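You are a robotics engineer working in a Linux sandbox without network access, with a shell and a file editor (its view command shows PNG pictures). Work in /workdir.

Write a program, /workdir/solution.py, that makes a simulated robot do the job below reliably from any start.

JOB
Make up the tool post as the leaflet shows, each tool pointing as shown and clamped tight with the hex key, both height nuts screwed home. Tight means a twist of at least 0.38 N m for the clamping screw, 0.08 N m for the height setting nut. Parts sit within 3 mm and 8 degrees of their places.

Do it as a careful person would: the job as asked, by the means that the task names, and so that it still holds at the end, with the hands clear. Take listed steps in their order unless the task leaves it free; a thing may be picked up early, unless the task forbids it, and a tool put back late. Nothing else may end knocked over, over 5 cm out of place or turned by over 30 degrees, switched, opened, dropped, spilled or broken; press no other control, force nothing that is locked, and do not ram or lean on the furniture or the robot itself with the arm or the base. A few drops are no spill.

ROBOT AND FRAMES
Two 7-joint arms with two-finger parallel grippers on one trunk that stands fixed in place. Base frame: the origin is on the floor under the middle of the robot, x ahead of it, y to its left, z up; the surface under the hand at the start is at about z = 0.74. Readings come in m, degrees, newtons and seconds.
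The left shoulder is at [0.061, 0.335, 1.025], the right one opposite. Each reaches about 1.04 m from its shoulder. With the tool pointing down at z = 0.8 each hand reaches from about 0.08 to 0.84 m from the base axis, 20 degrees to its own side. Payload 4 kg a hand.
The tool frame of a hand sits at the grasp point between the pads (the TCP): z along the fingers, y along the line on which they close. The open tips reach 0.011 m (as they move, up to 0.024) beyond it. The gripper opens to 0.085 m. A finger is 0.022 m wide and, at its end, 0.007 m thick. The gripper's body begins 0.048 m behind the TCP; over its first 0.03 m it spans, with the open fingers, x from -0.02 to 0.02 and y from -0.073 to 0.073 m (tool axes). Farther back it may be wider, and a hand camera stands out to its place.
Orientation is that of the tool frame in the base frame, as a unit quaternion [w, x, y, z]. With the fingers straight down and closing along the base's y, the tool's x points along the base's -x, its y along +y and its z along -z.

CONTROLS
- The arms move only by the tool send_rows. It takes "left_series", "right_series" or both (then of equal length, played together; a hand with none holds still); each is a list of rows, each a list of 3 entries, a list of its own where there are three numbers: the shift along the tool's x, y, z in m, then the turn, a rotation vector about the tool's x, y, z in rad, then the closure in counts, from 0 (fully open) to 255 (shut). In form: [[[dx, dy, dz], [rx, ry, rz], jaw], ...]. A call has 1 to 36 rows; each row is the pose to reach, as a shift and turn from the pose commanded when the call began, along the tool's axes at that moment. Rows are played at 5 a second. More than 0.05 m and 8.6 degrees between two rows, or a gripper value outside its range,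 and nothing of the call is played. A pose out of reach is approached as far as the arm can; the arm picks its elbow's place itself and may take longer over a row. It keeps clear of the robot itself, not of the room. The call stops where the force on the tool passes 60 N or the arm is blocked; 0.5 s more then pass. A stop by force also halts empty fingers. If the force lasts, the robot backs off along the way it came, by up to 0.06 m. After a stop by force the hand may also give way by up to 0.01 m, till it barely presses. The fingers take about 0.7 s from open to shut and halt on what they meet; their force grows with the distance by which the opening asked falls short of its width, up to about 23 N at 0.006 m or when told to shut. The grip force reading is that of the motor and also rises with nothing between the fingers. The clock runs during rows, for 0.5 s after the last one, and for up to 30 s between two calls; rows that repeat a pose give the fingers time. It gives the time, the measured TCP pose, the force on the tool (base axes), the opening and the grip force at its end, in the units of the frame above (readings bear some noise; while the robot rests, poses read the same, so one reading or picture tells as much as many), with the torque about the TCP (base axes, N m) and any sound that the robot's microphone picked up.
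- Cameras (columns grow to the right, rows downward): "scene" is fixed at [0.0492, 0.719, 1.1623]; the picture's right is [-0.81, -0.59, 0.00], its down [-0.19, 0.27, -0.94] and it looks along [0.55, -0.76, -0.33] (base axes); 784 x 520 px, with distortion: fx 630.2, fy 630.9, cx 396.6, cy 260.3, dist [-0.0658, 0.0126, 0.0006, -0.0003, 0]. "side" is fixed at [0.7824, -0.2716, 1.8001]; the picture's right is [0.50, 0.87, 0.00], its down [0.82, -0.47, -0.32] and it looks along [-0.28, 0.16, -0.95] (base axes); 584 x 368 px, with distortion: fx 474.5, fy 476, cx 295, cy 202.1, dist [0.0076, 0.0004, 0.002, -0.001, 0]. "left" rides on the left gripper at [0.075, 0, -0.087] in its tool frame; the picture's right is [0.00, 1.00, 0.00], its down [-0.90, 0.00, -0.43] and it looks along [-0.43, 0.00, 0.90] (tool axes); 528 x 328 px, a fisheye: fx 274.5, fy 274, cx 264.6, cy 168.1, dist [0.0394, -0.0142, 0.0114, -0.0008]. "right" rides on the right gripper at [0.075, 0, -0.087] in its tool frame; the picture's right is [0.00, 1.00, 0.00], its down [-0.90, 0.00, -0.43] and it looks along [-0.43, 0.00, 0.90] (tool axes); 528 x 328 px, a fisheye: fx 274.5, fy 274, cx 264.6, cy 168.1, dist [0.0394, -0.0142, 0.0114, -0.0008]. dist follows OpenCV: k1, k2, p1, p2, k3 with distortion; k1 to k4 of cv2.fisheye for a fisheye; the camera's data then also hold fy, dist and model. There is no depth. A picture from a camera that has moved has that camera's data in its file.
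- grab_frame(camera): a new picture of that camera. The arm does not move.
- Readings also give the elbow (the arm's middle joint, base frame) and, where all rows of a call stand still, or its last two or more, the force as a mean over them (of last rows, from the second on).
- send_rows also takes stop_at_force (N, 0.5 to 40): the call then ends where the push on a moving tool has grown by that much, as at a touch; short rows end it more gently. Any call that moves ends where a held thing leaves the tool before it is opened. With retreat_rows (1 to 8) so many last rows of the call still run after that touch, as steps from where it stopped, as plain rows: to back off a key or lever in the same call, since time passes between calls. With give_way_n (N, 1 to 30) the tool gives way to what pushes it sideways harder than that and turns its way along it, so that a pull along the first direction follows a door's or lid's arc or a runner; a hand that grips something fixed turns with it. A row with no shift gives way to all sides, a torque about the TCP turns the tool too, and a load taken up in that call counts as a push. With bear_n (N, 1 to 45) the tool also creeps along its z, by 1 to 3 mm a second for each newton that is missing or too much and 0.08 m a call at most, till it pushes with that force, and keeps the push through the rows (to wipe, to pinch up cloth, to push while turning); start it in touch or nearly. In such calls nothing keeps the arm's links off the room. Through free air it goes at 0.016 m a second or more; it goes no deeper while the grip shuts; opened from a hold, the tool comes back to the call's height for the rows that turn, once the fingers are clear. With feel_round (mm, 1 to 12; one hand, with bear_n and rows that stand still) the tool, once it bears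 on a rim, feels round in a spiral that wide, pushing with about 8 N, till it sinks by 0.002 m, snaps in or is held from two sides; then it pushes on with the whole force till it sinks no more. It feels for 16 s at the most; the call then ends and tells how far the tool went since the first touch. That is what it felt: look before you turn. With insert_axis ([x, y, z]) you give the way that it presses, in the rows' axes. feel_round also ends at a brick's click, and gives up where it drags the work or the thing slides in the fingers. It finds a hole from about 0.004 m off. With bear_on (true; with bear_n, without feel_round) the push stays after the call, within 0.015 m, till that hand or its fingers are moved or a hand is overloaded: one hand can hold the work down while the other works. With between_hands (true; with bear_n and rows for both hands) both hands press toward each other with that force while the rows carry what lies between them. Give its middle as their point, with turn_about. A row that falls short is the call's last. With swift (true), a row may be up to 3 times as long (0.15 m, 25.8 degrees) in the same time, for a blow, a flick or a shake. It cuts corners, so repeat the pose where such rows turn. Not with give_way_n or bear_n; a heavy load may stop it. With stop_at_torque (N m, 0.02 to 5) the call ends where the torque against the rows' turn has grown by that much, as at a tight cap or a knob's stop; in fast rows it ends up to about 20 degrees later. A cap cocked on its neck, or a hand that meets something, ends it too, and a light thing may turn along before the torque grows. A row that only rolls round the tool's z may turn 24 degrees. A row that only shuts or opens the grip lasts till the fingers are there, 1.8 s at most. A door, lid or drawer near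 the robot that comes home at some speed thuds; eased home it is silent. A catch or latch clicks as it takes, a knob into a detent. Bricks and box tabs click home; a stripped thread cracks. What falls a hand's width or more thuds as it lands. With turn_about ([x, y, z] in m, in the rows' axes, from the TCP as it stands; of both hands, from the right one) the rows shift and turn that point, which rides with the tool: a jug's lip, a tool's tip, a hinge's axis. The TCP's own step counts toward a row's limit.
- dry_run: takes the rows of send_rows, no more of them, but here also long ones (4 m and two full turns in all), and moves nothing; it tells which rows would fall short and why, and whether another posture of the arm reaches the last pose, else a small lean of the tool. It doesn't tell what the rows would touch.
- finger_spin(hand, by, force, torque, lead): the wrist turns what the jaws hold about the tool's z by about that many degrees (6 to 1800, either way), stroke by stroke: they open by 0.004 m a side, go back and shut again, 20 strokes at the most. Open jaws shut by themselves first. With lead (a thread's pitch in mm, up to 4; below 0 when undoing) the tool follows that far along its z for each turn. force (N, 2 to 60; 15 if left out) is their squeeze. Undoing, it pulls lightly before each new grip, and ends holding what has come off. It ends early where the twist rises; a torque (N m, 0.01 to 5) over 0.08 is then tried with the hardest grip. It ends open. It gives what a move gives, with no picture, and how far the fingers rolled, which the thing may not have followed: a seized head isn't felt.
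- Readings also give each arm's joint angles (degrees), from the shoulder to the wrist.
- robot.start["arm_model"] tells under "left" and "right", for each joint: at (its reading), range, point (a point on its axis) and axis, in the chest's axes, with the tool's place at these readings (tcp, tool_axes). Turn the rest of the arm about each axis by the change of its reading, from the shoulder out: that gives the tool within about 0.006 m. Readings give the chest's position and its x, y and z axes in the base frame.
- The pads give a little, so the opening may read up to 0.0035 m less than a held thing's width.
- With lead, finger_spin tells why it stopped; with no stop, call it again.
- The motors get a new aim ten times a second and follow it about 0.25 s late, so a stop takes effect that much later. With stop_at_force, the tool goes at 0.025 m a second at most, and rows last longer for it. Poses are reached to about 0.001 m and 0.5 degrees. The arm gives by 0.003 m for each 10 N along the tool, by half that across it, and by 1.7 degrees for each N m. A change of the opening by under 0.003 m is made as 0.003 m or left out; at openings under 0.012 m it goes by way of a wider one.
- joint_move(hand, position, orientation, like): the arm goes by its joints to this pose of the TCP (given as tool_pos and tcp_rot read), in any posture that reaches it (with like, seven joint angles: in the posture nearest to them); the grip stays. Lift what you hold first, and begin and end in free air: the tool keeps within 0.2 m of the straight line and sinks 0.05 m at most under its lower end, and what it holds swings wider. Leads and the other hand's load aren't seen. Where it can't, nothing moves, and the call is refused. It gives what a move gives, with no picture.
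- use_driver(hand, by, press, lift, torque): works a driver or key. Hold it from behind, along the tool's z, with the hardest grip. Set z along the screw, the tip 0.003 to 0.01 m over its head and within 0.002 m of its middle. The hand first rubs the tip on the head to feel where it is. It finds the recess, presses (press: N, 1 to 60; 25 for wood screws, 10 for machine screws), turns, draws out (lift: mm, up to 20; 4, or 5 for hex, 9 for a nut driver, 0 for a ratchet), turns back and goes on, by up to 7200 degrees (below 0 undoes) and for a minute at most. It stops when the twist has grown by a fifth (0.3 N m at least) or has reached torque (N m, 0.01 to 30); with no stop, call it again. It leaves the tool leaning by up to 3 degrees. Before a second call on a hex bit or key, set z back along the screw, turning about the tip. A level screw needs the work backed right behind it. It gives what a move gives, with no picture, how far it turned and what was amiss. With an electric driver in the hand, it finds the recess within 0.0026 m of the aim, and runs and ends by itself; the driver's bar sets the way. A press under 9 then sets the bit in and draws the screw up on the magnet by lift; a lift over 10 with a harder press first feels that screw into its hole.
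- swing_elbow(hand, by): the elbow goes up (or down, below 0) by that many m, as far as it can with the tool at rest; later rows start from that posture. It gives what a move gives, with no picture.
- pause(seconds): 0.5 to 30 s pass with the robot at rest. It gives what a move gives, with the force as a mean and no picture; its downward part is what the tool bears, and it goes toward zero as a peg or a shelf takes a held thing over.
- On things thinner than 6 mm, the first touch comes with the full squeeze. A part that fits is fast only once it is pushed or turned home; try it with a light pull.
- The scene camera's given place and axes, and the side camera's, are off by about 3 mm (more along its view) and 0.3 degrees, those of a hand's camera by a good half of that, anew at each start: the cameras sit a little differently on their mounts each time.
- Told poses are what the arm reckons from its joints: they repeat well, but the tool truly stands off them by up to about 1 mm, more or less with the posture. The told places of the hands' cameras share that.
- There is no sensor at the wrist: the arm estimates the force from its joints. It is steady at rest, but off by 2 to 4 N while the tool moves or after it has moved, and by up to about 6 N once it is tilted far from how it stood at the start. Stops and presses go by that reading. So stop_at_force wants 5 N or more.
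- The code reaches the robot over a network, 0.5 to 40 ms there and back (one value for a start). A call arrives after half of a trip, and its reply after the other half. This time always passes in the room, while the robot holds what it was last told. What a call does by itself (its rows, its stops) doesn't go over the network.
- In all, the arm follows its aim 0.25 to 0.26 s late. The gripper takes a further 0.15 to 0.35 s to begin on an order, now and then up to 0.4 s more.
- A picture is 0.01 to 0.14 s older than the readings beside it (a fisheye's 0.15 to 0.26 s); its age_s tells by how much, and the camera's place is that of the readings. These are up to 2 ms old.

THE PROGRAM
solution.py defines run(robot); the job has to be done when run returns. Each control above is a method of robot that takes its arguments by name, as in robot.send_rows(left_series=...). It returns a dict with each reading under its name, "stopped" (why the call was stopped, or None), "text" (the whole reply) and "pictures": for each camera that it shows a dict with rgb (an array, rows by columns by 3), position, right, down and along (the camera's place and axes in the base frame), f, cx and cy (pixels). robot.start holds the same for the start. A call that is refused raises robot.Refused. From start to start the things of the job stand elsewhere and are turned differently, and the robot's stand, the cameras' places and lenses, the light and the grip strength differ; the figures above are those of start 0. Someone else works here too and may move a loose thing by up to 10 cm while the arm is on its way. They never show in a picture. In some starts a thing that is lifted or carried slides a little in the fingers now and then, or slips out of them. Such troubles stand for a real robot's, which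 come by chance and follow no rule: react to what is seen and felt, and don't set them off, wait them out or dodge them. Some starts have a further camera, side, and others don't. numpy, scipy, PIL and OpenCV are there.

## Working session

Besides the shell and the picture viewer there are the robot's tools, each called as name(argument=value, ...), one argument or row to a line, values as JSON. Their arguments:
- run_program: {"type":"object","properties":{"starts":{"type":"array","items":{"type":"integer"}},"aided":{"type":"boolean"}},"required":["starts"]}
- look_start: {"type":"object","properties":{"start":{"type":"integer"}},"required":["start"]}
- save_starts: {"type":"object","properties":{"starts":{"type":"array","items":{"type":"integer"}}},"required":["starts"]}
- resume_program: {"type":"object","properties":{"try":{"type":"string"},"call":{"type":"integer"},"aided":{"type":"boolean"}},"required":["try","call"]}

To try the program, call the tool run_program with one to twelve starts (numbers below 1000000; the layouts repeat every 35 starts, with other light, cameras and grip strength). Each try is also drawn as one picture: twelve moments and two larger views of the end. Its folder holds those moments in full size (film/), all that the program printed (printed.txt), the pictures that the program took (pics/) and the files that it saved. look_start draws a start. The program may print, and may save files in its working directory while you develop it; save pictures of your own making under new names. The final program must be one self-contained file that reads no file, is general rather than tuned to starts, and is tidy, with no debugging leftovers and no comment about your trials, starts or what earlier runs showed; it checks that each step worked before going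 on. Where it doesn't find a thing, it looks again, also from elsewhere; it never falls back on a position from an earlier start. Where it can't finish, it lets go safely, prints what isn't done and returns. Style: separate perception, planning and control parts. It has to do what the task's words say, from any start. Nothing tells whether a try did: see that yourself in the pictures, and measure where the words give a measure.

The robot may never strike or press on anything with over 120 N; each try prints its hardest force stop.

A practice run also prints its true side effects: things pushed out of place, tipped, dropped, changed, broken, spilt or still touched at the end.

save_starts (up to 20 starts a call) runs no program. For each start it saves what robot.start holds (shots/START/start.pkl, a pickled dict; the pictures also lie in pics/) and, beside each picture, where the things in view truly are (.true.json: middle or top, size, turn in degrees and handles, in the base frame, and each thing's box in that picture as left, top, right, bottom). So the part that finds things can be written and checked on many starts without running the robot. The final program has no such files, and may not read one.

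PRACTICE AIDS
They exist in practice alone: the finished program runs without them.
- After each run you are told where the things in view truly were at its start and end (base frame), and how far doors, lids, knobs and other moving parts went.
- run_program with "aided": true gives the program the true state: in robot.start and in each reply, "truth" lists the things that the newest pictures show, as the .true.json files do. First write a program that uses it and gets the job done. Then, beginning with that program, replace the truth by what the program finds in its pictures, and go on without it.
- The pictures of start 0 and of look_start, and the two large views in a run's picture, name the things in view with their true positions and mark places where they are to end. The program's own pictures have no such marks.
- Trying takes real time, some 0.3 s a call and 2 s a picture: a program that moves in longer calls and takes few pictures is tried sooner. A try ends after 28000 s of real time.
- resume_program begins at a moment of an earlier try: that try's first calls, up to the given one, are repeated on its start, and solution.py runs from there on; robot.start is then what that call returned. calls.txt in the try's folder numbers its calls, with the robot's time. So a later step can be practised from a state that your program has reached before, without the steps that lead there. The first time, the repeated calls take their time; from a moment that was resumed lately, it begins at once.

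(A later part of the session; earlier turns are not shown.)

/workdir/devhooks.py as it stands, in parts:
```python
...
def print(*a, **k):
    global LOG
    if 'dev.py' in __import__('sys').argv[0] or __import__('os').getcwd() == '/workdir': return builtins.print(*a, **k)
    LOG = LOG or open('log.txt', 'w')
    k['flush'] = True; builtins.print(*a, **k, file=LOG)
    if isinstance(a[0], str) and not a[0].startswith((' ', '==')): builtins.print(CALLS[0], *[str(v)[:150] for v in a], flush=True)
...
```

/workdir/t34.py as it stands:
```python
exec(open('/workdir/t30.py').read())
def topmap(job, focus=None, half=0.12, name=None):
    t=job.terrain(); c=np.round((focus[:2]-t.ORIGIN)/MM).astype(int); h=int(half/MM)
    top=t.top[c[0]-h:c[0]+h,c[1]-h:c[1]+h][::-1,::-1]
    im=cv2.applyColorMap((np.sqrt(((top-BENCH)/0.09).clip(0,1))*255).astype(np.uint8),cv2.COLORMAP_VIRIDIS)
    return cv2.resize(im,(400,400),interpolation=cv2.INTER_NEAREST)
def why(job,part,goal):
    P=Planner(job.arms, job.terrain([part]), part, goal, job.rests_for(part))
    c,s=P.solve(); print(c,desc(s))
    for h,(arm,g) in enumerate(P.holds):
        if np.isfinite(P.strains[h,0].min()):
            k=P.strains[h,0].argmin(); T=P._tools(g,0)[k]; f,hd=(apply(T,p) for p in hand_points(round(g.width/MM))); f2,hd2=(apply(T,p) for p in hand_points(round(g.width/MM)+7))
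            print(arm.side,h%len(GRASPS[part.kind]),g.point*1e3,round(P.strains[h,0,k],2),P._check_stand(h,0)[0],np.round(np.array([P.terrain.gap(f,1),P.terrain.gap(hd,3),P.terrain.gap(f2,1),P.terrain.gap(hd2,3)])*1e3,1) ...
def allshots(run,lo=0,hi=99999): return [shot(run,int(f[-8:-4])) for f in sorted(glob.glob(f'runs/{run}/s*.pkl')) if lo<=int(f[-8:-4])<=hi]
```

run_program(
  starts=[142,145,148,151,154,157,160,163,166,169],
)

```text
start 142: the program ran to its end; ended at 3747 s after 1530 calls; force stops 0; side effects: none; picture: runs/062_start142/film.png
truly, at the start (base frame, m): locking plunger middle [0.528, -0.249, 0.757], turned 73.0 degrees; cam spindle middle [0.676, -0.327, 0.75], turned -90.0 degrees; spare tool holder middle [0.496, -0.087, 0.768], turned 83.0 degrees; spare turning tool middle [0.467, -0.183, 0.746], turned -13.0 degrees; locking plunger middle [0.54, 0.389, 0.748], turned 61.0 degrees; cam spindle middle [0.578, 0.232, 0.773], turned 5.0 degrees; spare tool holder middle [0.653, 0.199, 0.777], turned 50.0 degrees; spare turning tool middle [0.462, 0.17, 0.746], turned -121.0 degrees; clamping screw middle [0.58, -0.22, 0.765], turned -90.0 degrees; clamping screw middle [0.599, -0.284, 0.754], turned 21.0 degrees; height setting nut middle [0.534, 0.073, 0.755], turned -27.0 degrees; clamping screw middle [0.634, 0.299, 0.754], turned 13.0 degrees; clamping screw middle [0.583, 0.369, 0.745], turned 66.0 degrees; height setting nut middle [0.484, 0.413, 0.755], turned -77.0 degrees; second holder board middle [0.602, 0.261, 0.759], turned -97.0 degrees; large hex key middle [0.459, 0.053, 0.759], turned -87.0 degrees
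truly, at the end (base frame, m): locking plunger middle [0.654, -0.01, 0.793], turned -90.0 degrees; cam spindle middle [0.655, 0.009, 0.81], turned 90.0 degrees; spare tool holder middle [0.654, -0.029, 0.798], turned -90.0 degrees; spare turning tool middle [0.646, -0.037, 0.786], turned -89.0 degrees; locking plunger middle [0.655, 0.071, 0.793], turned 90.0 degrees; cam spindle middle [0.655, 0.051, 0.81], turned -30.0 degrees; spare tool holder middle [0.655, 0.091, 0.798], turned 89.0 degrees; spare turning tool middle [0.662, 0.098, 0.786], turned 89.0 degrees; clamping screw middle [0.628, -0.038, 0.806], turned -109.0 degrees; clamping screw middle [0.68, -0.038, 0.806], turned 12.0 degrees; height setting nut middle [0.654, -0.025, 0.832], turned -125.0 degrees; clamping screw middle [0.629, 0.1, 0.806], turned 104.0 degrees; clamping screw middle [0.681, 0.099, 0.806], turned -81.0 degrees; height setting nut middle [0.655, 0.087, 0.832], turned 44.0 degrees; yellow duster middle [0.568, -0.695, 0.759], its own corners [[0.672, -0.774, 0.756], [0.605, -0.677, 0.743], [0.565, -0.538, 0.741], [0.485, -0.783, 0.741]], 35% lying open; second holder board middle [0.602, 0.261, 0.759], turned -97.0 degrees
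fit the near right screw: a screw is not where it should be
tighten the far left screw: the key did not get into the screw
tighten the near right screw: a key is not where it should be
tighten the near right screw: the hand did not get to its place
tighten the near right screw: a key is not where it should be
tighten the near right screw: the key did not get into the screw
The tool post is made up.

start 145: the program ran to its end; ended at 3100 s after 1151 calls; force stops 0; side effects: none; picture: runs/062_start145/film.png
truly, at the start (base frame, m): locking plunger middle [0.683, -0.145, 0.748], turned 31.0 degrees; cam spindle middle [0.397, 0.131, 0.762], turned 125.0 degrees; spare tool holder middle [0.436, -0.086, 0.768], turned -112.0 degrees; spare turning tool middle [0.618, -0.263, 0.755], turned -102.0 degrees; locking plunger middle [0.518, 0.001, 0.748], turned 98.0 degrees; cam spindle middle [0.53, 0.225, 0.773], turned -90.0 degrees; spare tool holder middle [0.615, 0.231, 0.777], turned 90.0 degrees; spare turning tool middle [0.415, 0.301, 0.752], turned -64.0 degrees; clamping screw middle [0.53, -0.22, 0.765], turned -90.0 degrees; clamping screw middle [0.547, -0.324, 0.745], turned -18.0 degrees; height setting nut middle [0.518, -0.378, 0.755], turned 37.0 degrees; clamping screw middle [0.53, 0.28, 0.765], turned -90.0 degrees; clamping screw middle [0.523, 0.386, 0.745], turned 6.0 degrees; height setting nut middle [0.711, 0.139, 0.755], turned 62.0 degrees; first holder board middle [0.555, -0.215, 0.759], turned -90.0 degrees; large hex key middle [0.418, 0.033, 0.759], turned -92.0 degrees
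truly, at the end (base frame, m): locking plunger middle [0.605, -0.011, 0.793], turned -90.0 degrees; cam spindle middle [0.606, 0.009, 0.81], turned 30.0 degrees; spare tool holder middle [0.605, -0.03, 0.798], turned -90.0 degrees; spare turning tool middle [0.596, -0.037, 0.786], turned -90.0 degrees; locking plunger middle [0.605, 0.071, 0.793], turned 90.0 degrees; cam spindle middle [0.606, 0.051, 0.81], turned 149.0 degrees; spare tool holder middle [0.605, 0.09, 0.798], turned 91.0 degrees; spare turning tool middle [0.614, 0.097, 0.786], turned 91.0 degrees; clamping screw middle [0.631, -0.039, 0.806], turned -40.0 degrees; clamping screw middle [0.579, -0.039, 0.806], turned 77.0 degrees; height setting nut middle [0.605, -0.026, 0.832], turned 173.0 degrees; clamping screw middle [0.579, 0.099, 0.806], turned -1.0 degrees; clamping screw middle [0.631, 0.099, 0.806], turned 76.0 degrees; height setting nut middle [0.605, 0.087, 0.832], turned -168.0 degrees; yellow duster middle [0.518, -0.695, 0.759], its own corners [[0.621, -0.775, 0.756], [0.554, -0.677, 0.743], [0.515, -0.539, 0.741], [0.435, -0.784, 0.741]], 35% lying open; second holder board middle [0.555, 0.275, 0.759], turned -90.0 degrees
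fit the left tool: a tool is not where it should be
fit the near right screw: the fingers did not get hold of the screw
fit the near right screw: the fingers did not get hold of the screw
fit the near right screw: a screw is not where it should be
The tool post is made up.

start 148: the program ran to its end; ended at 2969 s after 1191 calls; force stops 0; side effects: none; picture: runs/062_start148/film.png
truly, at the start (base frame, m): locking plunger middle [0.705, -0.237, 0.757], turned 6.0 degrees; cam spindle middle [0.49, -0.123, 0.762], turned -35.0 degrees; spare tool holder middle [0.715, -0.17, 0.777], turned -90.0 degrees; spare turning tool middle [0.57, -0.074, 0.746], turned -120.0 degrees; locking plunger middle [0.77, 0.472, 0.748], turned -151.0 degrees; cam spindle middle [0.63, 0.225, 0.773], turned -90.0 degrees; spare tool holder middle [0.554, 0.16, 0.768], turned -74.0 degrees; spare turning tool middle [0.779, 0.372, 0.746], turned -164.0 degrees; clamping screw middle [0.63, -0.22, 0.765], turned -90.0 degrees; clamping screw middle [0.631, -0.326, 0.745], turned -165.0 degrees; height setting nut middle [0.71, -0.296, 0.764], turned 139.0 degrees; clamping screw middle [0.674, 0.263, 0.754], turned -106.0 degrees; clamping screw middle [0.658, 0.324, 0.754], turned 170.0 degrees; height setting nut middle [0.549, 0.318, 0.764], turned -18.0 degrees; first holder board middle [0.655, -0.215, 0.759], turned -90.0 degrees; large hex key middle [0.507, 0.042, 0.759], turned -105.0 degrees
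truly, at the end (base frame, m): locking plunger middle [0.702, -0.01, 0.793], turned -90.0 degrees; cam spindle middle [0.702, 0.009, 0.81], turned -33.0 degrees; spare tool holder middle [0.701, -0.029, 0.798], turned -91.0 degrees; spare turning tool middle [0.693, -0.036, 0.786], turned -91.0 degrees; locking plunger middle [0.703, 0.071, 0.793], turned 89.0 degrees; cam spindle middle [0.702, 0.052, 0.81], turned 89.0 degrees; spare tool holder middle [0.703, 0.091, 0.798], turned 89.0 degrees; spare turning tool middle [0.712, 0.098, 0.786], turned 89.0 degrees; clamping screw middle [0.727, -0.038, 0.806], turned -103.0 degrees; clamping screw middle [0.675, -0.037, 0.806], turned 104.0 degrees; height setting nut middle [0.701, -0.026, 0.832], turned -110.0 degrees; clamping screw middle [0.729, 0.099, 0.806], turned 119.0 degrees; clamping screw middle [0.677, 0.1, 0.806], turned 74.0 degrees; height setting nut middle [0.703, 0.087, 0.832], turned 66.0 degrees; yellow duster middle [0.618, -0.695, 0.759], its own corners [[0.722, -0.774, 0.756], [0.655, -0.677, 0.743], [0.615, -0.538, 0.741], [0.535, -0.783, 0.741]], 35% lying open
fit the far left screw: a screw is not where it should be
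fit the near right screw: a screw is not where it should be
tighten the near left screw: a key is not where it should be
The tool post is made up.

start 151: the program ran to its end; ended at 2911 s after 1096 calls; force stops 0; side effects: none; picture: runs/062_start151/film.png
truly, at the start (base frame, m): locking plunger middle [0.539, 0.056, 0.748], turned -2.0 degrees; cam spindle middle [0.562, -0.048, 0.762], turned -157.0 degrees; spare tool holder middle [0.446, -0.108, 0.768], turned -24.0 degrees; spare turning tool middle [0.669, -0.311, 0.753], turned -49.0 degrees; locking plunger middle [0.448, 0.337, 0.748], turned -116.0 degrees; cam spindle middle [0.58, 0.256, 0.771], turned -17.0 degrees; spare tool holder middle [0.451, 0.172, 0.768], turned 60.0 degrees; spare turning tool middle [0.57, 0.152, 0.746], turned 90.0 degrees; clamping screw middle [0.593, -0.194, 0.754], turned 111.0 degrees; clamping screw middle [0.606, -0.283, 0.754], turned 7.0 degrees; height setting nut middle [0.543, -0.098, 0.755], turned -107.0 degrees; clamping screw middle [0.621, 0.26, 0.754], turned -138.0 degrees; clamping screw middle [0.582, 0.438, 0.745], turned -124.0 degrees; height setting nut middle [0.433, 0.263, 0.755], turned -177.0 degrees; first holder board middle [0.605, -0.215, 0.759], turned -90.0 degrees; large hex key middle [0.464, 0.031, 0.759], turned -100.0 degrees
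truly, at the end (base frame, m): locking plunger middle [0.654, -0.011, 0.793], turned 90.0 degrees; cam spindle middle [0.655, 0.01, 0.81], turned 90.0 degrees; spare tool holder middle [0.655, -0.03, 0.798], turned -91.0 degrees; spare turning tool middle [0.646, -0.037, 0.786], turned -92.0 degrees; locking plunger middle [0.655, 0.071, 0.793], turned -90.0 degrees; cam spindle middle [0.655, 0.051, 0.81], turned -30.0 degrees; spare tool holder middle [0.655, 0.091, 0.798], turned 89.0 degrees; spare turning tool middle [0.661, 0.097, 0.786], turned 89.0 degrees; clamping screw middle [0.628, -0.038, 0.806], turned -111.0 degrees; clamping screw middle [0.68, -0.039, 0.806], turned -106.0 degrees; height setting nut middle [0.655, -0.026, 0.832], turned -69.0 degrees; clamping screw middle [0.629, 0.099, 0.806], turned 74.0 degrees; clamping screw middle [0.681, 0.099, 0.806], turned 97.0 degrees; height setting nut middle [0.655, 0.087, 0.832], turned -139.0 degrees; yellow duster middle [0.568, -0.695, 0.759], its own corners [[0.671, -0.775, 0.756], [0.604, -0.677, 0.743], [0.565, -0.539, 0.741], [0.485, -0.784, 0.741]], 35% lying open; second holder board middle [0.605, 0.275, 0.759], turned -90.0 degrees
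The tool post is made up.

start 154: the program ran to its end; ended at 3106 s after 1213 calls; force stops 0; side effects: none; picture: runs/062_start154/film.png
truly, at the start (base frame, m): locking plunger middle [0.767, -0.294, 0.757], turned 159.0 degrees; cam spindle middle [0.605, -0.243, 0.771], turned 1.0 degrees; spare tool holder middle [0.507, -0.155, 0.768], turned -98.0 degrees; spare turning tool middle [0.534, -0.34, 0.755], turned 66.0 degrees; locking plunger middle [0.722, 0.176, 0.757], turned -46.0 degrees; cam spindle middle [0.668, 0.185, 0.771], turned 129.0 degrees; spare tool holder middle [0.49, 0.156, 0.768], turned 28.0 degrees; spare turning tool middle [0.745, 0.314, 0.755], turned -49.0 degrees; clamping screw middle [0.646, -0.26, 0.754], turned 108.0 degrees; clamping screw middle [0.647, -0.364, 0.745], turned 12.0 degrees; height setting nut middle [0.648, -0.49, 0.755], turned 72.0 degrees; clamping screw middle [0.677, 0.272, 0.754], turned 3.0 degrees; clamping screw middle [0.63, 0.325, 0.745], turned 25.0 degrees; height setting nut middle [0.591, 0.28, 0.764], turned 5.0 degrees; first holder board middle [0.655, -0.265, 0.759], turned -90.0 degrees; large hex key middle [0.527, -0.019, 0.759], turned -66.0 degrees
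truly, at the end (base frame, m): locking plunger middle [0.698, -0.064, 0.793], turned 90.0 degrees; cam spindle middle [0.698, -0.044, 0.81], turned -151.0 degrees; spare tool holder middle [0.697, -0.083, 0.798], turned -91.0 degrees; spare turning tool middle [0.689, -0.09, 0.786], turned -91.0 degrees; locking plunger middle [0.698, 0.018, 0.793], turned 89.0 degrees; cam spindle middle [0.698, -0.001, 0.81], turned 150.0 degrees; spare tool holder middle [0.699, 0.037, 0.798], turned 88.0 degrees; spare turning tool middle [0.707, 0.045, 0.786], turned 87.0 degrees; clamping screw middle [0.723, -0.092, 0.806], turned -75.0 degrees; clamping screw middle [0.671, -0.091, 0.806], turned -101.0 degrees; height setting nut middle [0.697, -0.079, 0.832], turned -124.0 degrees; clamping screw middle [0.725, 0.045, 0.806], turned 115.0 degrees; clamping screw middle [0.673, 0.047, 0.806], turned 70.0 degrees; height setting nut middle [0.699, 0.034, 0.832], turned -168.0 degrees; yellow duster middle [0.618, -0.745, 0.759], its own corners [[0.721, -0.825, 0.756], [0.654, -0.727, 0.743], [0.615, -0.589, 0.741], [0.535, -0.834, 0.741]], 35% lying open
fit the left holder: a holder is not where it should be
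fit the near left screw: a screw is not where it should be
The tool post is made up.

start 157: the program ran to its end; ended at 3089 s after 1357 calls; force stops 0; side effects: none; picture: runs/062_start157/film.png
truly, at the start (base frame, m): locking plunger middle [0.629, 0.144, 0.748], turned 146.0 degrees; cam spindle middle [0.665, -0.053, 0.762], turned -2.0 degrees; spare tool holder middle [0.61, -0.16, 0.777], turned 32.0 degrees; spare turning tool middle [0.775, -0.298, 0.755], turned -144.0 degrees; locking plunger middle [0.533, 0.344, 0.748], turned 133.0 degrees; cam spindle middle [0.68, 0.225, 0.773], turned -90.0 degrees; spare tool holder middle [0.78, 0.223, 0.777], turned 128.0 degrees; spare turning tool middle [0.534, 0.16, 0.746], turned 44.0 degrees; clamping screw middle [0.681, -0.211, 0.765], turned -93.0 degrees; clamping screw middle [0.692, -0.313, 0.745], turned 132.0 degrees; height setting nut middle [0.531, -0.142, 0.755], turned -160.0 degrees; clamping screw middle [0.68, 0.28, 0.765], turned -90.0 degrees; clamping screw middle [0.716, 0.293, 0.754], turned -72.0 degrees; height setting nut middle [0.811, 0.451, 0.755], turned 157.0 degrees; large hex key middle [0.586, 0.019, 0.759], turned -90.0 degrees; hex key rest middle [0.586, 0.019, 0.748], turned -90.0 degrees
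truly, at the end (base frame, m): locking plunger middle [0.749, 0.075, 0.793], turned 94.0 degrees; cam spindle middle [0.753, 0.013, 0.81], turned 91.0 degrees; spare tool holder middle [0.755, -0.025, 0.798], turned -86.0 degrees; spare turning tool middle [0.747, -0.033, 0.786], turned -86.0 degrees; locking plunger middle [0.754, -0.006, 0.793], turned -86.0 degrees; cam spindle middle [0.75, 0.055, 0.81], turned 94.0 degrees; spare tool holder middle [0.748, 0.094, 0.798], turned 94.0 degrees; spare turning tool middle [0.755, 0.102, 0.786], turned 93.0 degrees; clamping screw middle [0.782, -0.032, 0.806], turned -22.0 degrees; clamping screw middle [0.73, -0.035, 0.806], turned -81.0 degrees; height setting nut middle [0.531, -0.142, 0.755], turned -160.0 degrees; clamping screw middle [0.721, 0.101, 0.806], turned 106.0 degrees; clamping screw middle [0.773, 0.105, 0.806], turned 115.0 degrees; height setting nut middle [0.811, 0.451, 0.755], turned 157.0 degrees; large hex key middle [0.563, -0.375, 0.743], turned 90.0 degrees; yellow duster middle [0.668, -0.695, 0.759], its own corners [[0.772, -0.774, 0.756], [0.705, -0.677, 0.743], [0.665, -0.538, 0.741], [0.585, -0.783, 0.741]], 35% lying open
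fit the near right screw: the block was not where it had been
tighten the far right screw: a key is not where it should be
tighten the far right screw: a key is not where it should be
tighten the far right screw: a key is not where it should be
tighten the far right screw: a key is not where it should be
tighten the far right screw: a key is not where it should be
tighten the far right screw: a key is not where it should be
tighten the far right screw: a key is not where it should be
tighten the far right screw: a key is not where it should be
tighten the far right screw: a key is not where it should be
tighten the far right screw: a key is not where it should be
Not done: tighten the far right screw, tighten the near right screw, put the key back, fit the left nut, fit the right nut, check the left spindle, check the right spindle, put the block back

start 160: the program ran to its end; ended at 3209 s after 1281 calls; force stops 0; side effects: none; picture: runs/062_start160/film.png
truly, at the start (base frame, m): locking plunger middle [0.452, -0.248, 0.748], turned 70.0 degrees; cam spindle middle [0.643, -0.274, 0.771], turned -33.0 degrees; spare tool holder middle [0.727, -0.459, 0.775], turned -174.0 degrees; spare turning tool middle [0.645, -0.445, 0.755], turned -157.0 degrees; locking plunger middle [0.755, -0.008, 0.748], turned 63.0 degrees; cam spindle middle [0.628, 0.085, 0.771], turned -154.0 degrees; spare tool holder middle [0.715, 0.282, 0.768], turned -69.0 degrees; spare turning tool middle [0.483, 0.221, 0.746], turned 53.0 degrees; clamping screw middle [0.604, -0.356, 0.765], turned -94.0 degrees; clamping screw middle [0.585, -0.432, 0.754], turned -146.0 degrees; height setting nut middle [0.513, -0.522, 0.755], turned -110.0 degrees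; clamping screw middle [0.592, 0.105, 0.754], turned -64.0 degrees; clamping screw middle [0.585, 0.21, 0.745], turned -113.0 degrees; height setting nut middle [0.666, 0.172, 0.764], turned 65.0 degrees; second holder board middle [0.616, 0.12, 0.759], turned -88.0 degrees; large hex key middle [0.492, -0.129, 0.759], turned -121.0 degrees
truly, at the end (base frame, m): locking plunger middle [0.654, -0.161, 0.793], turned -90.0 degrees; cam spindle middle [0.655, -0.141, 0.81], turned -90.0 degrees; spare tool holder middle [0.654, -0.18, 0.798], turned -91.0 degrees; spare turning tool middle [0.646, -0.187, 0.786], turned -90.0 degrees; locking plunger middle [0.655, -0.079, 0.793], turned 90.0 degrees; cam spindle middle [0.655, -0.099, 0.81], turned -30.0 degrees; spare tool holder middle [0.655, -0.059, 0.798], turned 89.0 degrees; spare turning tool middle [0.663, -0.053, 0.786], turned 89.0 degrees; clamping screw middle [0.68, -0.189, 0.806], turned 88.0 degrees; clamping screw middle [0.628, -0.188, 0.806], turned -73.0 degrees; height setting nut middle [0.655, -0.176, 0.832], turned 21.0 degrees; clamping screw middle [0.681, -0.051, 0.806], turned 72.0 degrees; clamping screw middle [0.629, -0.05, 0.806], turned 15.0 degrees; height setting nut middle [0.655, -0.063, 0.832], turned 28.0 degrees; first holder board middle [0.631, -0.354, 0.759], turned -93.0 degrees
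fit the left holder: the holder did not go in
fit the near left screw: a screw is not where it should be
fit the near left screw: a screw is not where it should be
fit the far left screw: a screw is not where it should be
The tool post is made up.

start 163: the program ran to its end; ended at 4690 s after 2086 calls; force stops 0; side effects: none; picture: runs/062_start163/film.png
truly, at the start (base frame, m): locking plunger middle [0.587, -0.056, 0.748], turned -77.0 degrees; cam spindle middle [0.651, -0.365, 0.762], turned 93.0 degrees; spare tool holder middle [0.526, -0.123, 0.774], turned -168.0 degrees; spare turning tool middle [0.572, -0.33, 0.751], turned -54.0 degrees; locking plunger middle [0.659, 0.152, 0.748], turned -87.0 degrees; cam spindle middle [0.63, 0.225, 0.773], turned -90.0 degrees; spare tool holder middle [0.511, 0.312, 0.773], turned 100.0 degrees; spare turning tool middle [0.783, 0.321, 0.752], turned 20.0 degrees; clamping screw middle [0.683, -0.256, 0.754], turned 143.0 degrees; clamping screw middle [0.643, -0.32, 0.745], turned -53.0 degrees; height setting nut middle [0.709, -0.094, 0.755], turned -9.0 degrees; clamping screw middle [0.649, 0.267, 0.754], turned 144.0 degrees; clamping screw middle [0.611, 0.297, 0.754], turned 97.0 degrees; height setting nut middle [0.608, 0.154, 0.752], turned -77.0 degrees; large hex key middle [0.548, 0.048, 0.759], turned -57.0 degrees; hex key rest middle [0.548, 0.048, 0.748], turned -57.0 degrees
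truly, at the end (base frame, m): locking plunger middle [0.704, -0.008, 0.793], turned 90.0 degrees; cam spindle middle [0.704, 0.012, 0.81], turned -90.0 degrees; spare tool holder middle [0.704, -0.027, 0.798], turned -89.0 degrees; spare turning tool middle [0.696, -0.035, 0.786], turned -89.0 degrees; locking plunger middle [0.703, 0.073, 0.793], turned 91.0 degrees; cam spindle middle [0.704, 0.053, 0.81], turned -89.0 degrees; spare tool holder middle [0.703, 0.093, 0.798], turned 90.0 degrees; spare turning tool middle [0.711, 0.099, 0.786], turned 90.0 degrees; clamping screw middle [0.73, -0.036, 0.806], turned -106.0 degrees; clamping screw middle [0.678, -0.036, 0.806], turned -45.0 degrees; height setting nut middle [0.704, -0.024, 0.832], turned 88.0 degrees; clamping screw middle [0.677, 0.101, 0.806], turned -106.0 degrees; clamping screw middle [0.729, 0.101, 0.806], turned 72.0 degrees; height setting nut middle [0.703, 0.089, 0.832], turned -140.0 degrees; yellow duster middle [0.618, -0.695, 0.759], its own corners [[0.722, -0.774, 0.756], [0.655, -0.677, 0.743], [0.615, -0.538, 0.741], [0.535, -0.783, 0.741]], 35% lying open
fit the left tool: a tool is not where it should be
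fit the near left screw: the fingers did not get hold of the screw
fit the near left screw: the fingers did not get hold of the screw
fit the near left screw: a screw is not where it should be
fit the near left screw: the block was not where it had been
fit the far left screw: the block was not where it had been
fit the far left screw: the block was not where it had been
tighten the near left screw: a screw is not where it should be
tighten the near left screw: a screw is not where it should be
tighten the near left screw: a screw is not where it should be
tighten the near left screw: a screw is not where it should be
put the key back: the key could not be handed over
The tool post is made up.

start 166: the program ran to its end; ended at 3407 s after 1567 calls; force stops 0; side effects: none; picture: runs/062_start166/film.png
truly, at the start (base frame, m): locking plunger middle [0.539, 0.017, 0.748], turned 116.0 degrees; cam spindle middle [0.696, -0.201, 0.762], turned 41.0 degrees; spare tool holder middle [0.444, -0.325, 0.768], turned -130.0 degrees; spare turning tool middle [0.755, -0.369, 0.746], turned -143.0 degrees; locking plunger middle [0.734, 0.047, 0.748], turned -116.0 degrees; cam spindle middle [0.593, 0.138, 0.773], turned 135.0 degrees; spare tool holder middle [0.472, 0.198, 0.774], turned 45.0 degrees; spare turning tool middle [0.642, 0.074, 0.746], turned 91.0 degrees; clamping screw middle [0.578, -0.296, 0.754], turned 60.0 degrees; clamping screw middle [0.582, -0.428, 0.745], turned 141.0 degrees; height setting nut middle [0.423, -0.232, 0.755], turned 130.0 degrees; clamping screw middle [0.634, 0.158, 0.754], turned 156.0 degrees; clamping screw middle [0.586, 0.194, 0.754], turned -85.0 degrees; height setting nut middle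 [0.518, 0.332, 0.755], turned -77.0 degrees; second holder board middle [0.605, 0.175, 0.759], turned -90.0 degrees; large hex key middle [0.46, -0.114, 0.759], turned -107.0 degrees
truly, at the end (base frame, m): locking plunger middle [0.647, -0.11, 0.793], turned -89.0 degrees; cam spindle middle [0.647, -0.09, 0.81], turned 30.0 degrees; spare tool holder middle [0.647, -0.129, 0.798], turned -89.0 degrees; spare turning tool middle [0.654, -0.002, 0.786], turned 89.0 degrees; locking plunger middle [0.646, -0.028, 0.793], turned 91.0 degrees; cam spindle middle [0.646, -0.048, 0.81], turned 151.0 degrees; spare tool holder middle [0.645, -0.009, 0.798], turned 90.0 degrees; spare turning tool middle [0.638, -0.137, 0.786], turned -89.0 degrees; clamping screw middle [0.621, -0.138, 0.806], turned 19.0 degrees; clamping screw middle [0.673, -0.137, 0.806], turned -95.0 degrees; height setting nut middle [0.647, -0.125, 0.832], turned -110.0 degrees; clamping screw middle [0.619, -0.001, 0.806], turned 77.0 degrees; clamping screw middle [0.671, 0.0, 0.806], turned 136.0 degrees; height setting nut middle [0.645, -0.013, 0.832], turned 58.0 degrees; first holder board middle [0.605, -0.315, 0.759], turned -90.0 degrees; yellow duster middle [0.568, -0.795, 0.759], its own corners [[0.672, -0.874, 0.756], [0.605, -0.777, 0.743], [0.565, -0.638, 0.741], [0.485, -0.883, 0.741]], 35% lying open
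fit the left tool: a tool is not where it should be
fit the left tool: a tool is not where it should be
fit the near left screw: a screw is not where it should be
fit the near left screw: a screw is not where it should be
fit the far right screw: the fingers did not get hold of the screw
fit the far right screw: the fingers did not get hold of the screw
fit the far right screw: a screw is not where it should be
tighten the far right screw: the key did not get the screw tight
put the key back: the key could not be handed over
The tool post is made up.

start 169: the program ran to its end; ended at 2965 s after 1072 calls; force stops 0; side effects: none; picture: runs/062_start169/film.png
truly, at the start (base frame, m): locking plunger middle [0.632, -0.399, 0.748], turned -77.0 degrees; cam spindle middle [0.573, -0.406, 0.762], turned 83.0 degrees; spare tool holder middle [0.518, -0.209, 0.777], turned -1.0 degrees; spare turning tool middle [0.477, -0.321, 0.755], turned -90.0 degrees; locking plunger middle [0.695, 0.283, 0.757], turned 41.0 degrees; cam spindle middle [0.58, 0.175, 0.773], turned -90.0 degrees; spare tool holder middle [0.536, 0.367, 0.768], turned 95.0 degrees; spare turning tool middle [0.683, 0.339, 0.746], turned -111.0 degrees; clamping screw middle [0.609, -0.256, 0.754], turned 146.0 degrees; clamping screw middle [0.57, -0.363, 0.745], turned 137.0 degrees; height setting nut middle [0.748, -0.176, 0.755], turned -82.0 degrees; clamping screw middle [0.58, 0.23, 0.765], turned -90.0 degrees; clamping screw middle [0.548, 0.249, 0.754], turned -110.0 degrees; height setting nut middle [0.442, 0.178, 0.755], turned 178.0 degrees; tool post block middle [0.655, -0.02, 0.781], turned -90.0 degrees; large hex key middle [0.473, -0.048,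 0.759], turned -69.0 degrees
truly, at the end (base frame, m): locking plunger middle [0.653, -0.061, 0.793], turned -91.0 degrees; cam spindle middle [0.653, -0.041, 0.81], turned -31.0 degrees; spare tool holder middle [0.652, -0.081, 0.798], turned -91.0 degrees; spare turning tool middle [0.643, -0.087, 0.786], turned -91.0 degrees; locking plunger middle [0.654, 0.02, 0.793], turned 89.0 degrees; cam spindle middle [0.653, 0.0, 0.81], turned -91.0 degrees; spare tool holder middle [0.654, 0.04, 0.798], turned 88.0 degrees; spare turning tool middle [0.662, 0.046, 0.786], turned 88.0 degrees; clamping screw middle [0.678, -0.09, 0.806], turned -73.0 degrees; clamping screw middle [0.626, -0.089, 0.806], turned -101.0 degrees; height setting nut middle [0.652, -0.077, 0.832], turned 83.0 degrees; clamping screw middle [0.629, 0.049, 0.806], turned -29.0 degrees; clamping screw middle [0.681, 0.047, 0.806], turned 105.0 degrees; height setting nut middle [0.654, 0.036, 0.832], turned -101.0 degrees; yellow duster middle [0.568, -0.745, 0.759], its own corners [[0.672, -0.824, 0.756], [0.605, -0.727, 0.743], [0.565, -0.588, 0.741], [0.485, -0.833, 0.741]], 35% lying open; first holder board middle [0.595, -0.25, 0.759], turned -94.0 degrees
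The tool post is made up.
```

```bash
cd /workdir; cmp solution.py v/final_062.py && echo same; ls runs/062_start157 runs/062_start157/film; ls runs/062_start157/pics | wc -l; cat t88.py; grep -n -i -E "left the|slip|thud|fell|drop" runs/062_start157/calls.txt | cut -c1-220 | tail -20; tail -5 runs/062_start157/calls.txt | cut -c1-200
```

```text
same
runs/062_start157:
calls.txt
film
film.png
pics
printed.txt
solution.py

runs/062_start157/film:
00_0s.png
01_43s.png
02_90s.png
03_219s.png
04_336s.png
05_524s.png
06_812s.png
07_1046s.png
08_1427s.png
09_2058s.png
10_2533s.png
11_3089s.png
518
exec(open('/workdir/t34.py').read())
def pics(run):
    fs=sorted(glob.glob(f'runs/{run}/pics/*.json'),key=lambda f:int(os.path.basename(f).split('_')[0]))
    fs=[f for f in fs if 'true' not in f]
    grabs=[int(l.split()[0]) for l in open(f'runs/{run}/calls.txt') if 'grab' in l]
    return fs,grabs
def PV(f,mount=np.eye(4)):
    d=json.load(open(f)); d['rgb']=cv2.imread(f[:-5]+'.png')[:,:,::-1].copy(); v=View(d,mount); v.tool=v.told@inverse(CAMERA); v.side='left' if 'left' in f else 'right'; return v
if __name__=='__main__' and len(sys.argv)>1 and sys.argv[0].endswith('t88.py'):
    run=sys.argv[1]; fs,grabs=pics(run); print(len(fs),len(grabs),fs[:6])
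    fs=fs[-len(grabs):]; ims=[]
    for n in map(int,sys.argv[2:]):
        k=int(np.argmin(abs(np.array(grabs)-n))); v=PV(fs[k]); im=v.rgb[:,:,::-1].copy(); im=(255*(im/255.)**0.7).astype(np.uint8)
        if os.environ.get('Z'): im=cv2.resize(im[110:260,190:340],(528,528),interpolation=cv2.INTER_CUBIC)
        cv2.putText(im,f'{grabs[k]} {v.side}',(3,14),0,0.5,(0,255,255),1); ims.append(im); print(grabs[k],fs[k],v.tool[:3,3])
    while len(ims)%3: ims.append(ims[0]*0)
    cv2.imwrite('v/a.png',np.vstack([np.hstack(ims[i:i+3]) for i in range(0,len(ims),3)]))
1353 3082.7 s send_rows
1354 3083.8 s send_rows
1355 3083.8 s grab_frame
1356 3087.5 s send_rows
1357 3088.6 s send_rows
```

View /workdir/runs/062_start157/film.png

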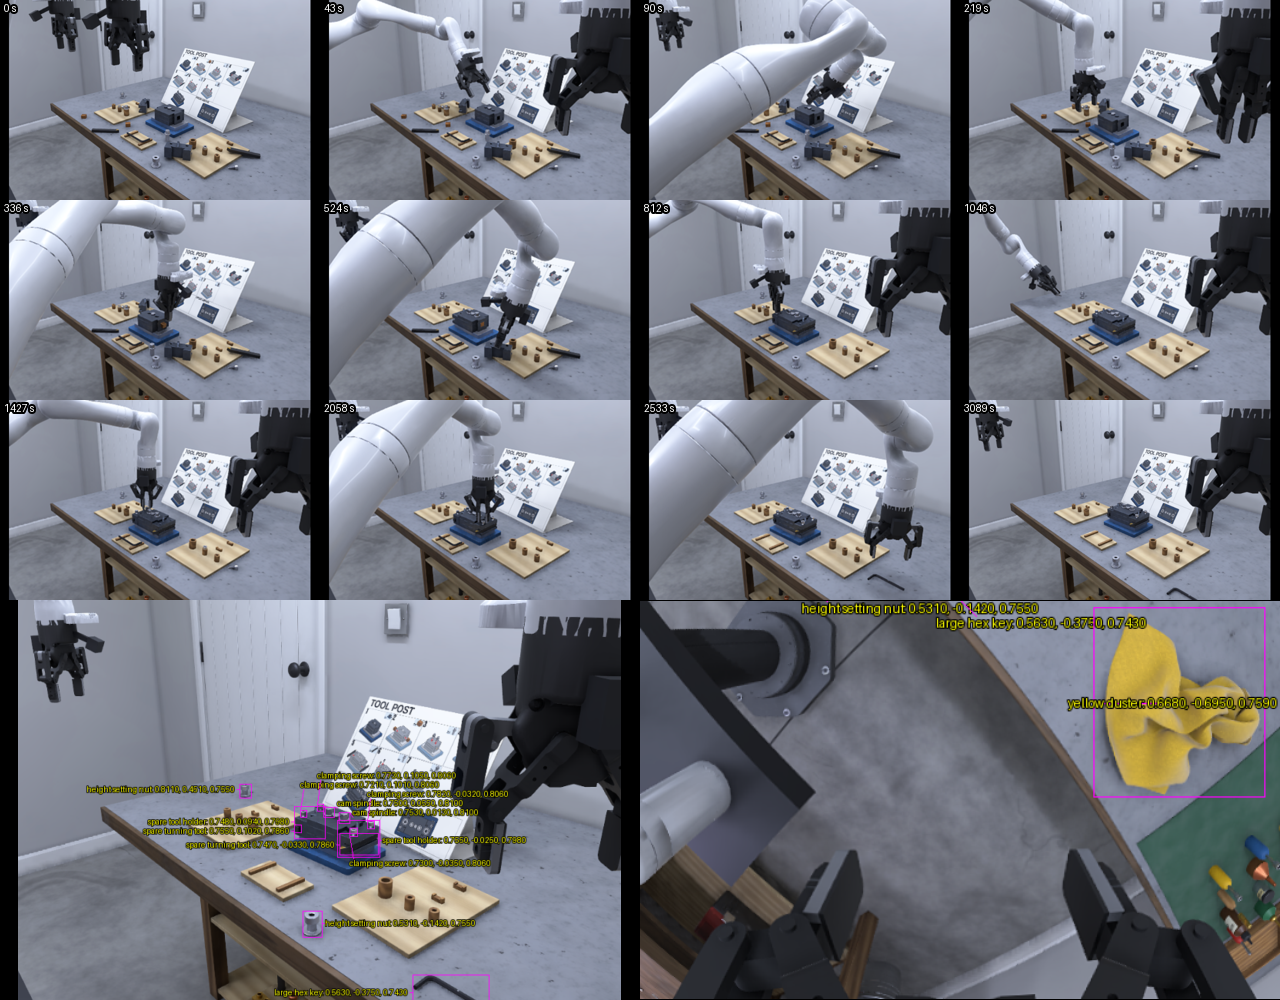

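```bash
cd /workdir; cat > t96.py <<'EOF'
import numpy as np, cv2, glob
E={142:([(654,-10),(655,71)],[(655,9),(655,51)],[(654,-29),(655,91)],[(646,-37),(662,98)]),
145:([(605,-11),(605,71)],[(606,9),(606,51)],[(605,-30),(605,90)],[(596,-37),(614,97)]),
148:([(702,-10),(703,71)],[(702,9),(702,52)],[(701,-29),(703,91)],[(693,-36),(712,98)]),
151:([(654,-11),(655,71)],[(655,10),(655,51)],[(655,-30),(655,91)],[(646,-37),(661,97)]),
154:([(698,-64),(698,18)],[(698,-44),(698,-1)],[(697,-83),(699,37)],[(689,-90),(707,45)]),
160:([(654,-161),(655,-79)],[(655,-141),(655,-99)],[(654,-180),(655,-59)],[(646,-187),(663,-53)]),
163:([(704,-8),(703,73)],[(704,12),(704,53)],[(704,-27),(703,93)],[(696,-35),(711,99)]),
166:([(647,-110),(646,-28)],[(647,-90),(646,-48)],[(647,-129),(645,-9)],[(638,-137),(654,-2)]),
169:([(653,-61),(654,20)],[(653,-41),(653,0)],[(652,-81),(654,40)],[(643,-87),(662,46)])}
N=np.array([(0,-41),(0,41),(0,-21),(0,21),(0,-60),(0,60),(-8,-67.3),(8,67.3)],float)
ims=[]
for s,p in E.items():
    P=np.array(p,float).reshape(-1,2); c=P[:6].mean(0); a=np.arctan2(-((P[:6]-c)[:,0]*N[:6,1]).sum(),((P[:6]-c)[:,1]*N[:6,1]).sum())
    R=np.array([[np.cos(a),-np.sin(a)],[np.sin(a),np.cos(a)]]); e=(P-c)@R-N
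    print(s,'yaw',round(np.degrees(a),1),'worst mm',np.linalg.norm(e,axis=1).max().round(1),'tools',e[6:].round(1).tolist())
    im=cv2.imread(sorted(glob.glob(f'runs/062_start{s}/film/11_*'))[0]); im=cv2.resize(im,(600,int(600*im.shape[0]/im.shape[1]))); im=cv2.resize(im,(600,398)); cv2.putText(im,str(s),(5,390),0,0.8,(0,255,255),2); ims.append(im)
cv2.imwrite('v/ends062.png',np.vstack([np.hstack(ims[i:i+3]) for i in (0,3,6)]))
EOF
python3 t96.py; awk '$2>2250 && $2<2620' runs/062_start157/calls.txt | grep -n grab | awk '{printf "%s@%s ", $1,$2}' | sed 's/[0-9]*://g'
```

```text
142 yaw -0.5 worst mm 1.3 tools [[-0.1, -0.3], [-1.3, 0.3]]
145 yaw -0.0 worst mm 1.4 tools [[-1.3, 0.3], [0.7, -0.3]]
148 yaw -0.8 worst mm 0.9 tools [[-0.2, 0.5], [0.9, 0.2]]
151 yaw -0.2 worst mm 2.2 tools [[-0.6, -0.1], [-2.1, -0.6]]
154 yaw -0.6 worst mm 0.9 tools [[-0.3, 0.0], [0.3, 0.6]]
160 yaw -0.5 worst mm 0.9 tools [[-0.1, 0.1], [-0.3, -0.4]]
163 yaw 0.5 worst mm 1.0 tools [[-0.3, -0.3], [-0.1, -1.0]]
166 yaw 0.9 worst mm 1.5 tools [[-1.4, -0.6], [0.7, -0.4]]
169 yaw -0.8 worst mm 1.4 tools [[-1.2, 0.7], [-0.1, -0.7]]
767@2253.6 770@2258.0 804@2305.2 807@2310.3 818@2325.7 821@2330.1 866@2399.0 869@2404.4 882@2428.1 884@2429.7 891@2437.3 897@2452.4 907@2467.6 911@2472.2 917@2484.5 921@2490.4 932@2510.2 935@2512.8 938@2515.2 941@2517.7 944@2520.2 947@2523.9 950@2529.6 953@2533.6 957@2538.4 961@2545.9 965@2552.6 975@2567.1 978@2569.6 981@2572.0 984@2574.6 987@2577.4 990@2581.1 993@2587.3 996@2591.5 1000@2596.2 1004@2602.6 1008@2608.6 
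```

View /workdir/v/ends062.png

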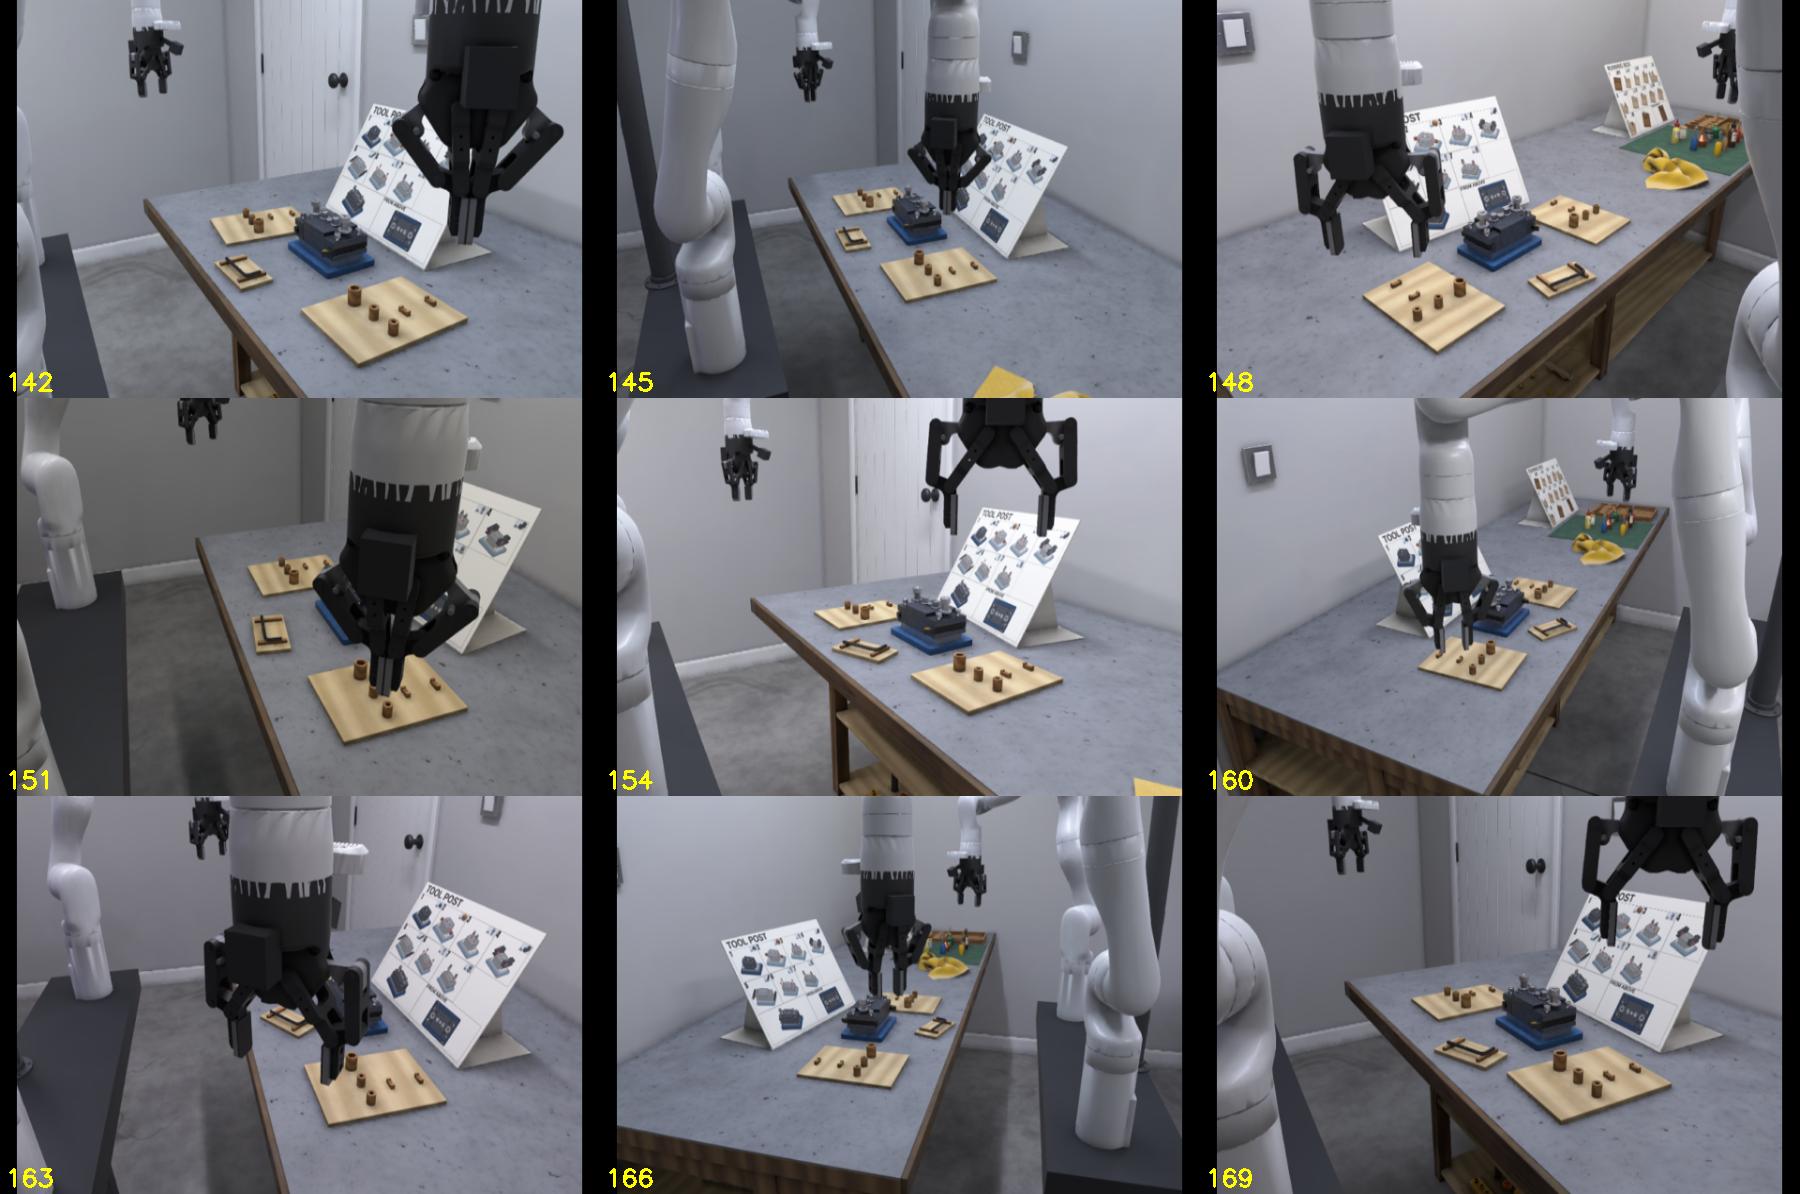

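```bash
cd /workdir; python3 t88.py 062_start157 882 891 897 907 911 917 921 932 947 950 953 957 2>&1 | tail -12; sed -n '880,935p' runs/062_start157/calls.txt | awk '{printf "%s:%s:%s ", $1,$2,$4}'; echo; grep -n "def look_for" -A48 solution.py
```

```text
882 runs/062_start157/pics/947_right.json [ 0.63 -0.08  1.01]
891 runs/062_start157/pics/956_right.json [ 0.64 -0.01  0.97]
897 runs/062_start157/pics/962_right.json [0.53 0.03 0.8 ]
907 runs/062_start157/pics/972_left.json [0.53 0.01 0.83]
911 runs/062_start157/pics/976_left.json [0.53 0.01 0.83]
917 runs/062_start157/pics/982_right.json [0.53 0.01 0.81]
921 runs/062_start157/pics/986_right.json [0.53 0.01 0.83]
932 runs/062_start157/pics/997_right.json [ 0.72 -0.32  0.86]
947 runs/062_start157/pics/1012_right.json [ 0.68 -0.35  0.86]
950 runs/062_start157/pics/1015_right.json [ 0.62 -0.05  0.85]
953 runs/062_start157/pics/1019_right.json [ 0.67 -0.37  0.81]
957 runs/062_start157/pics/1023_right.json [ 0.67 -0.37  0.81]
880:2427.0:send_rows 881:2428.1:send_rows 882:2428.1:grab_frame 883:2429.7:send_rows 884:2429.7:grab_frame 885:2430.8:send_rows 886:2431.5:send_rows 887:2433.8:send_rows 888:2434.9:send_rows 889:2436.0:send_rows 890:2437.3:send_rows 891:2437.3:grab_frame 892:2445.3:send_rows 893:2446.6:send_rows 894:2447.7:send_rows 895:2451.3:send_rows 896:2452.4:send_rows 897:2452.4:grab_frame 898:2453.4:send_rows 899:2454.8:send_rows 900:2456.4:send_rows 901:2457.7:send_rows 902:2458.8:send_rows 903:2462.2:send_rows 904:2463.3:send_rows 905:2466.5:send_rows 906:2467.6:send_rows 907:2467.6:grab_frame 908:2468.4:send_rows 909:2471.1:send_rows 910:2472.2:send_rows 911:2472.2:grab_frame 912:2474.5:send_rows 913:2478.3:send_rows 914:2480.2:send_rows 915:2483.4:send_rows 916:2484.5:send_rows 917:2484.5:grab_frame 918:2486.6:send_rows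 919:2487.7:send_rows 920:2490.4:send_rows 921:2490.4:grab_frame 922:2492.0:send_rows 923:2497.4:send_rows 924:2498.7:send_rows 925:2501.4:send_rows 926:2502.4:send_rows 927:2503.5:send_rows 928:2504.9:send_rows 929:2505.8:send_rows 930:2509.1:send_rows 931:2510.2:send_rows 932:2510.2:grab_frame 933:2511.7:send_rows 934:2512.8:send_rows 935:2512.8:grab_frame 
2410:    def look_for(self, part, everywhere):
2411-        """Look for a missing part about its last place. A fitted one that is nowhere else is to be checked again."""
2412-        world = self.world
2413-        known = [p for p in world.parts if p is not part]
2414-        world.parts = list(known)
2415-
2416-        def finds():
2417-            return [p for p in self.loose() if p.kind is part.kind and p not in known]
2418-
2419-        def in_seat(found, seat):
2420-            place = apply(world.block.T @ seat.T, found.shape.middle)
2421-            return np.linalg.norm(found.middle - place) < 0.004 and angle(found.T[:3, 2], Z) < 8
2422-
2423-        try:
2424-            self.search_near(part.middle, 0.13)
2425-            by_block = np.linalg.norm((part.middle - world.block.middle)[:2]) < 0.16
2426-            if by_block and not finds() and (everywhere or not part.seat):
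2427-                self.search_block()
2428-                world.parts = [p for p in world.parts if not (part.seat and p in finds() and in_seat(p, part.seat))]
2429-            if everywhere and all(found.match < 0.55 for found in finds()):
2430-                doubtful = finds()
2431-                world.parts = [p for p in world.parts if p not in doubtful]
2432-                self.search_all()
2433-                world.parts += doubtful * (not finds())
2434-            for found in finds():
2435-                if np.linalg.norm(found.middle - part.middle) < 0.008:
2436-                    found.failures = part.failures
2437-                if part.seat:
2438-                    self.inspect(self.arm_near(found.middle), found)
2439-        finally:
2440-            if part.seat and not any(found.views for found in finds()):
2441-                world.parts = [p for p in world.parts if p not in finds()] + [part]
2442-
2443-    def inspect(self, arm, part):
2444-        """Fit a part to close views; a tool whose insert does not show in them is looked at from both sides too."""
2445-        views, others = self.close_views(arm, part.middle, 2, part=part), self.world.bodies([part])
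2446-        locate(part, views, others, BENCH)
2447-        if part.kind is TOOLS and part.match > TOOLS.seen and insert_shows(part, views, others) < 0.7:
2448-            across = unit(np.cross(part.T[:3, 0], Z))
2449-            views += [view for sign in BOTH for view in self.close_views(arm, part.middle, 1, facing=sign * across)]
2450-            settle_tool(part, views, others)
2451-            refine(part, views, others, BENCH)
2452-        if part.match < part.kind.seen:
2453-            raise Missing(part)
2454-        part.views = views
2455-
2456-    def sight(self, view):
2457-        """Take the block's place afresh from a picture by the hand that is to work on it."""
2458-        found = self.world.track_block(view)
```

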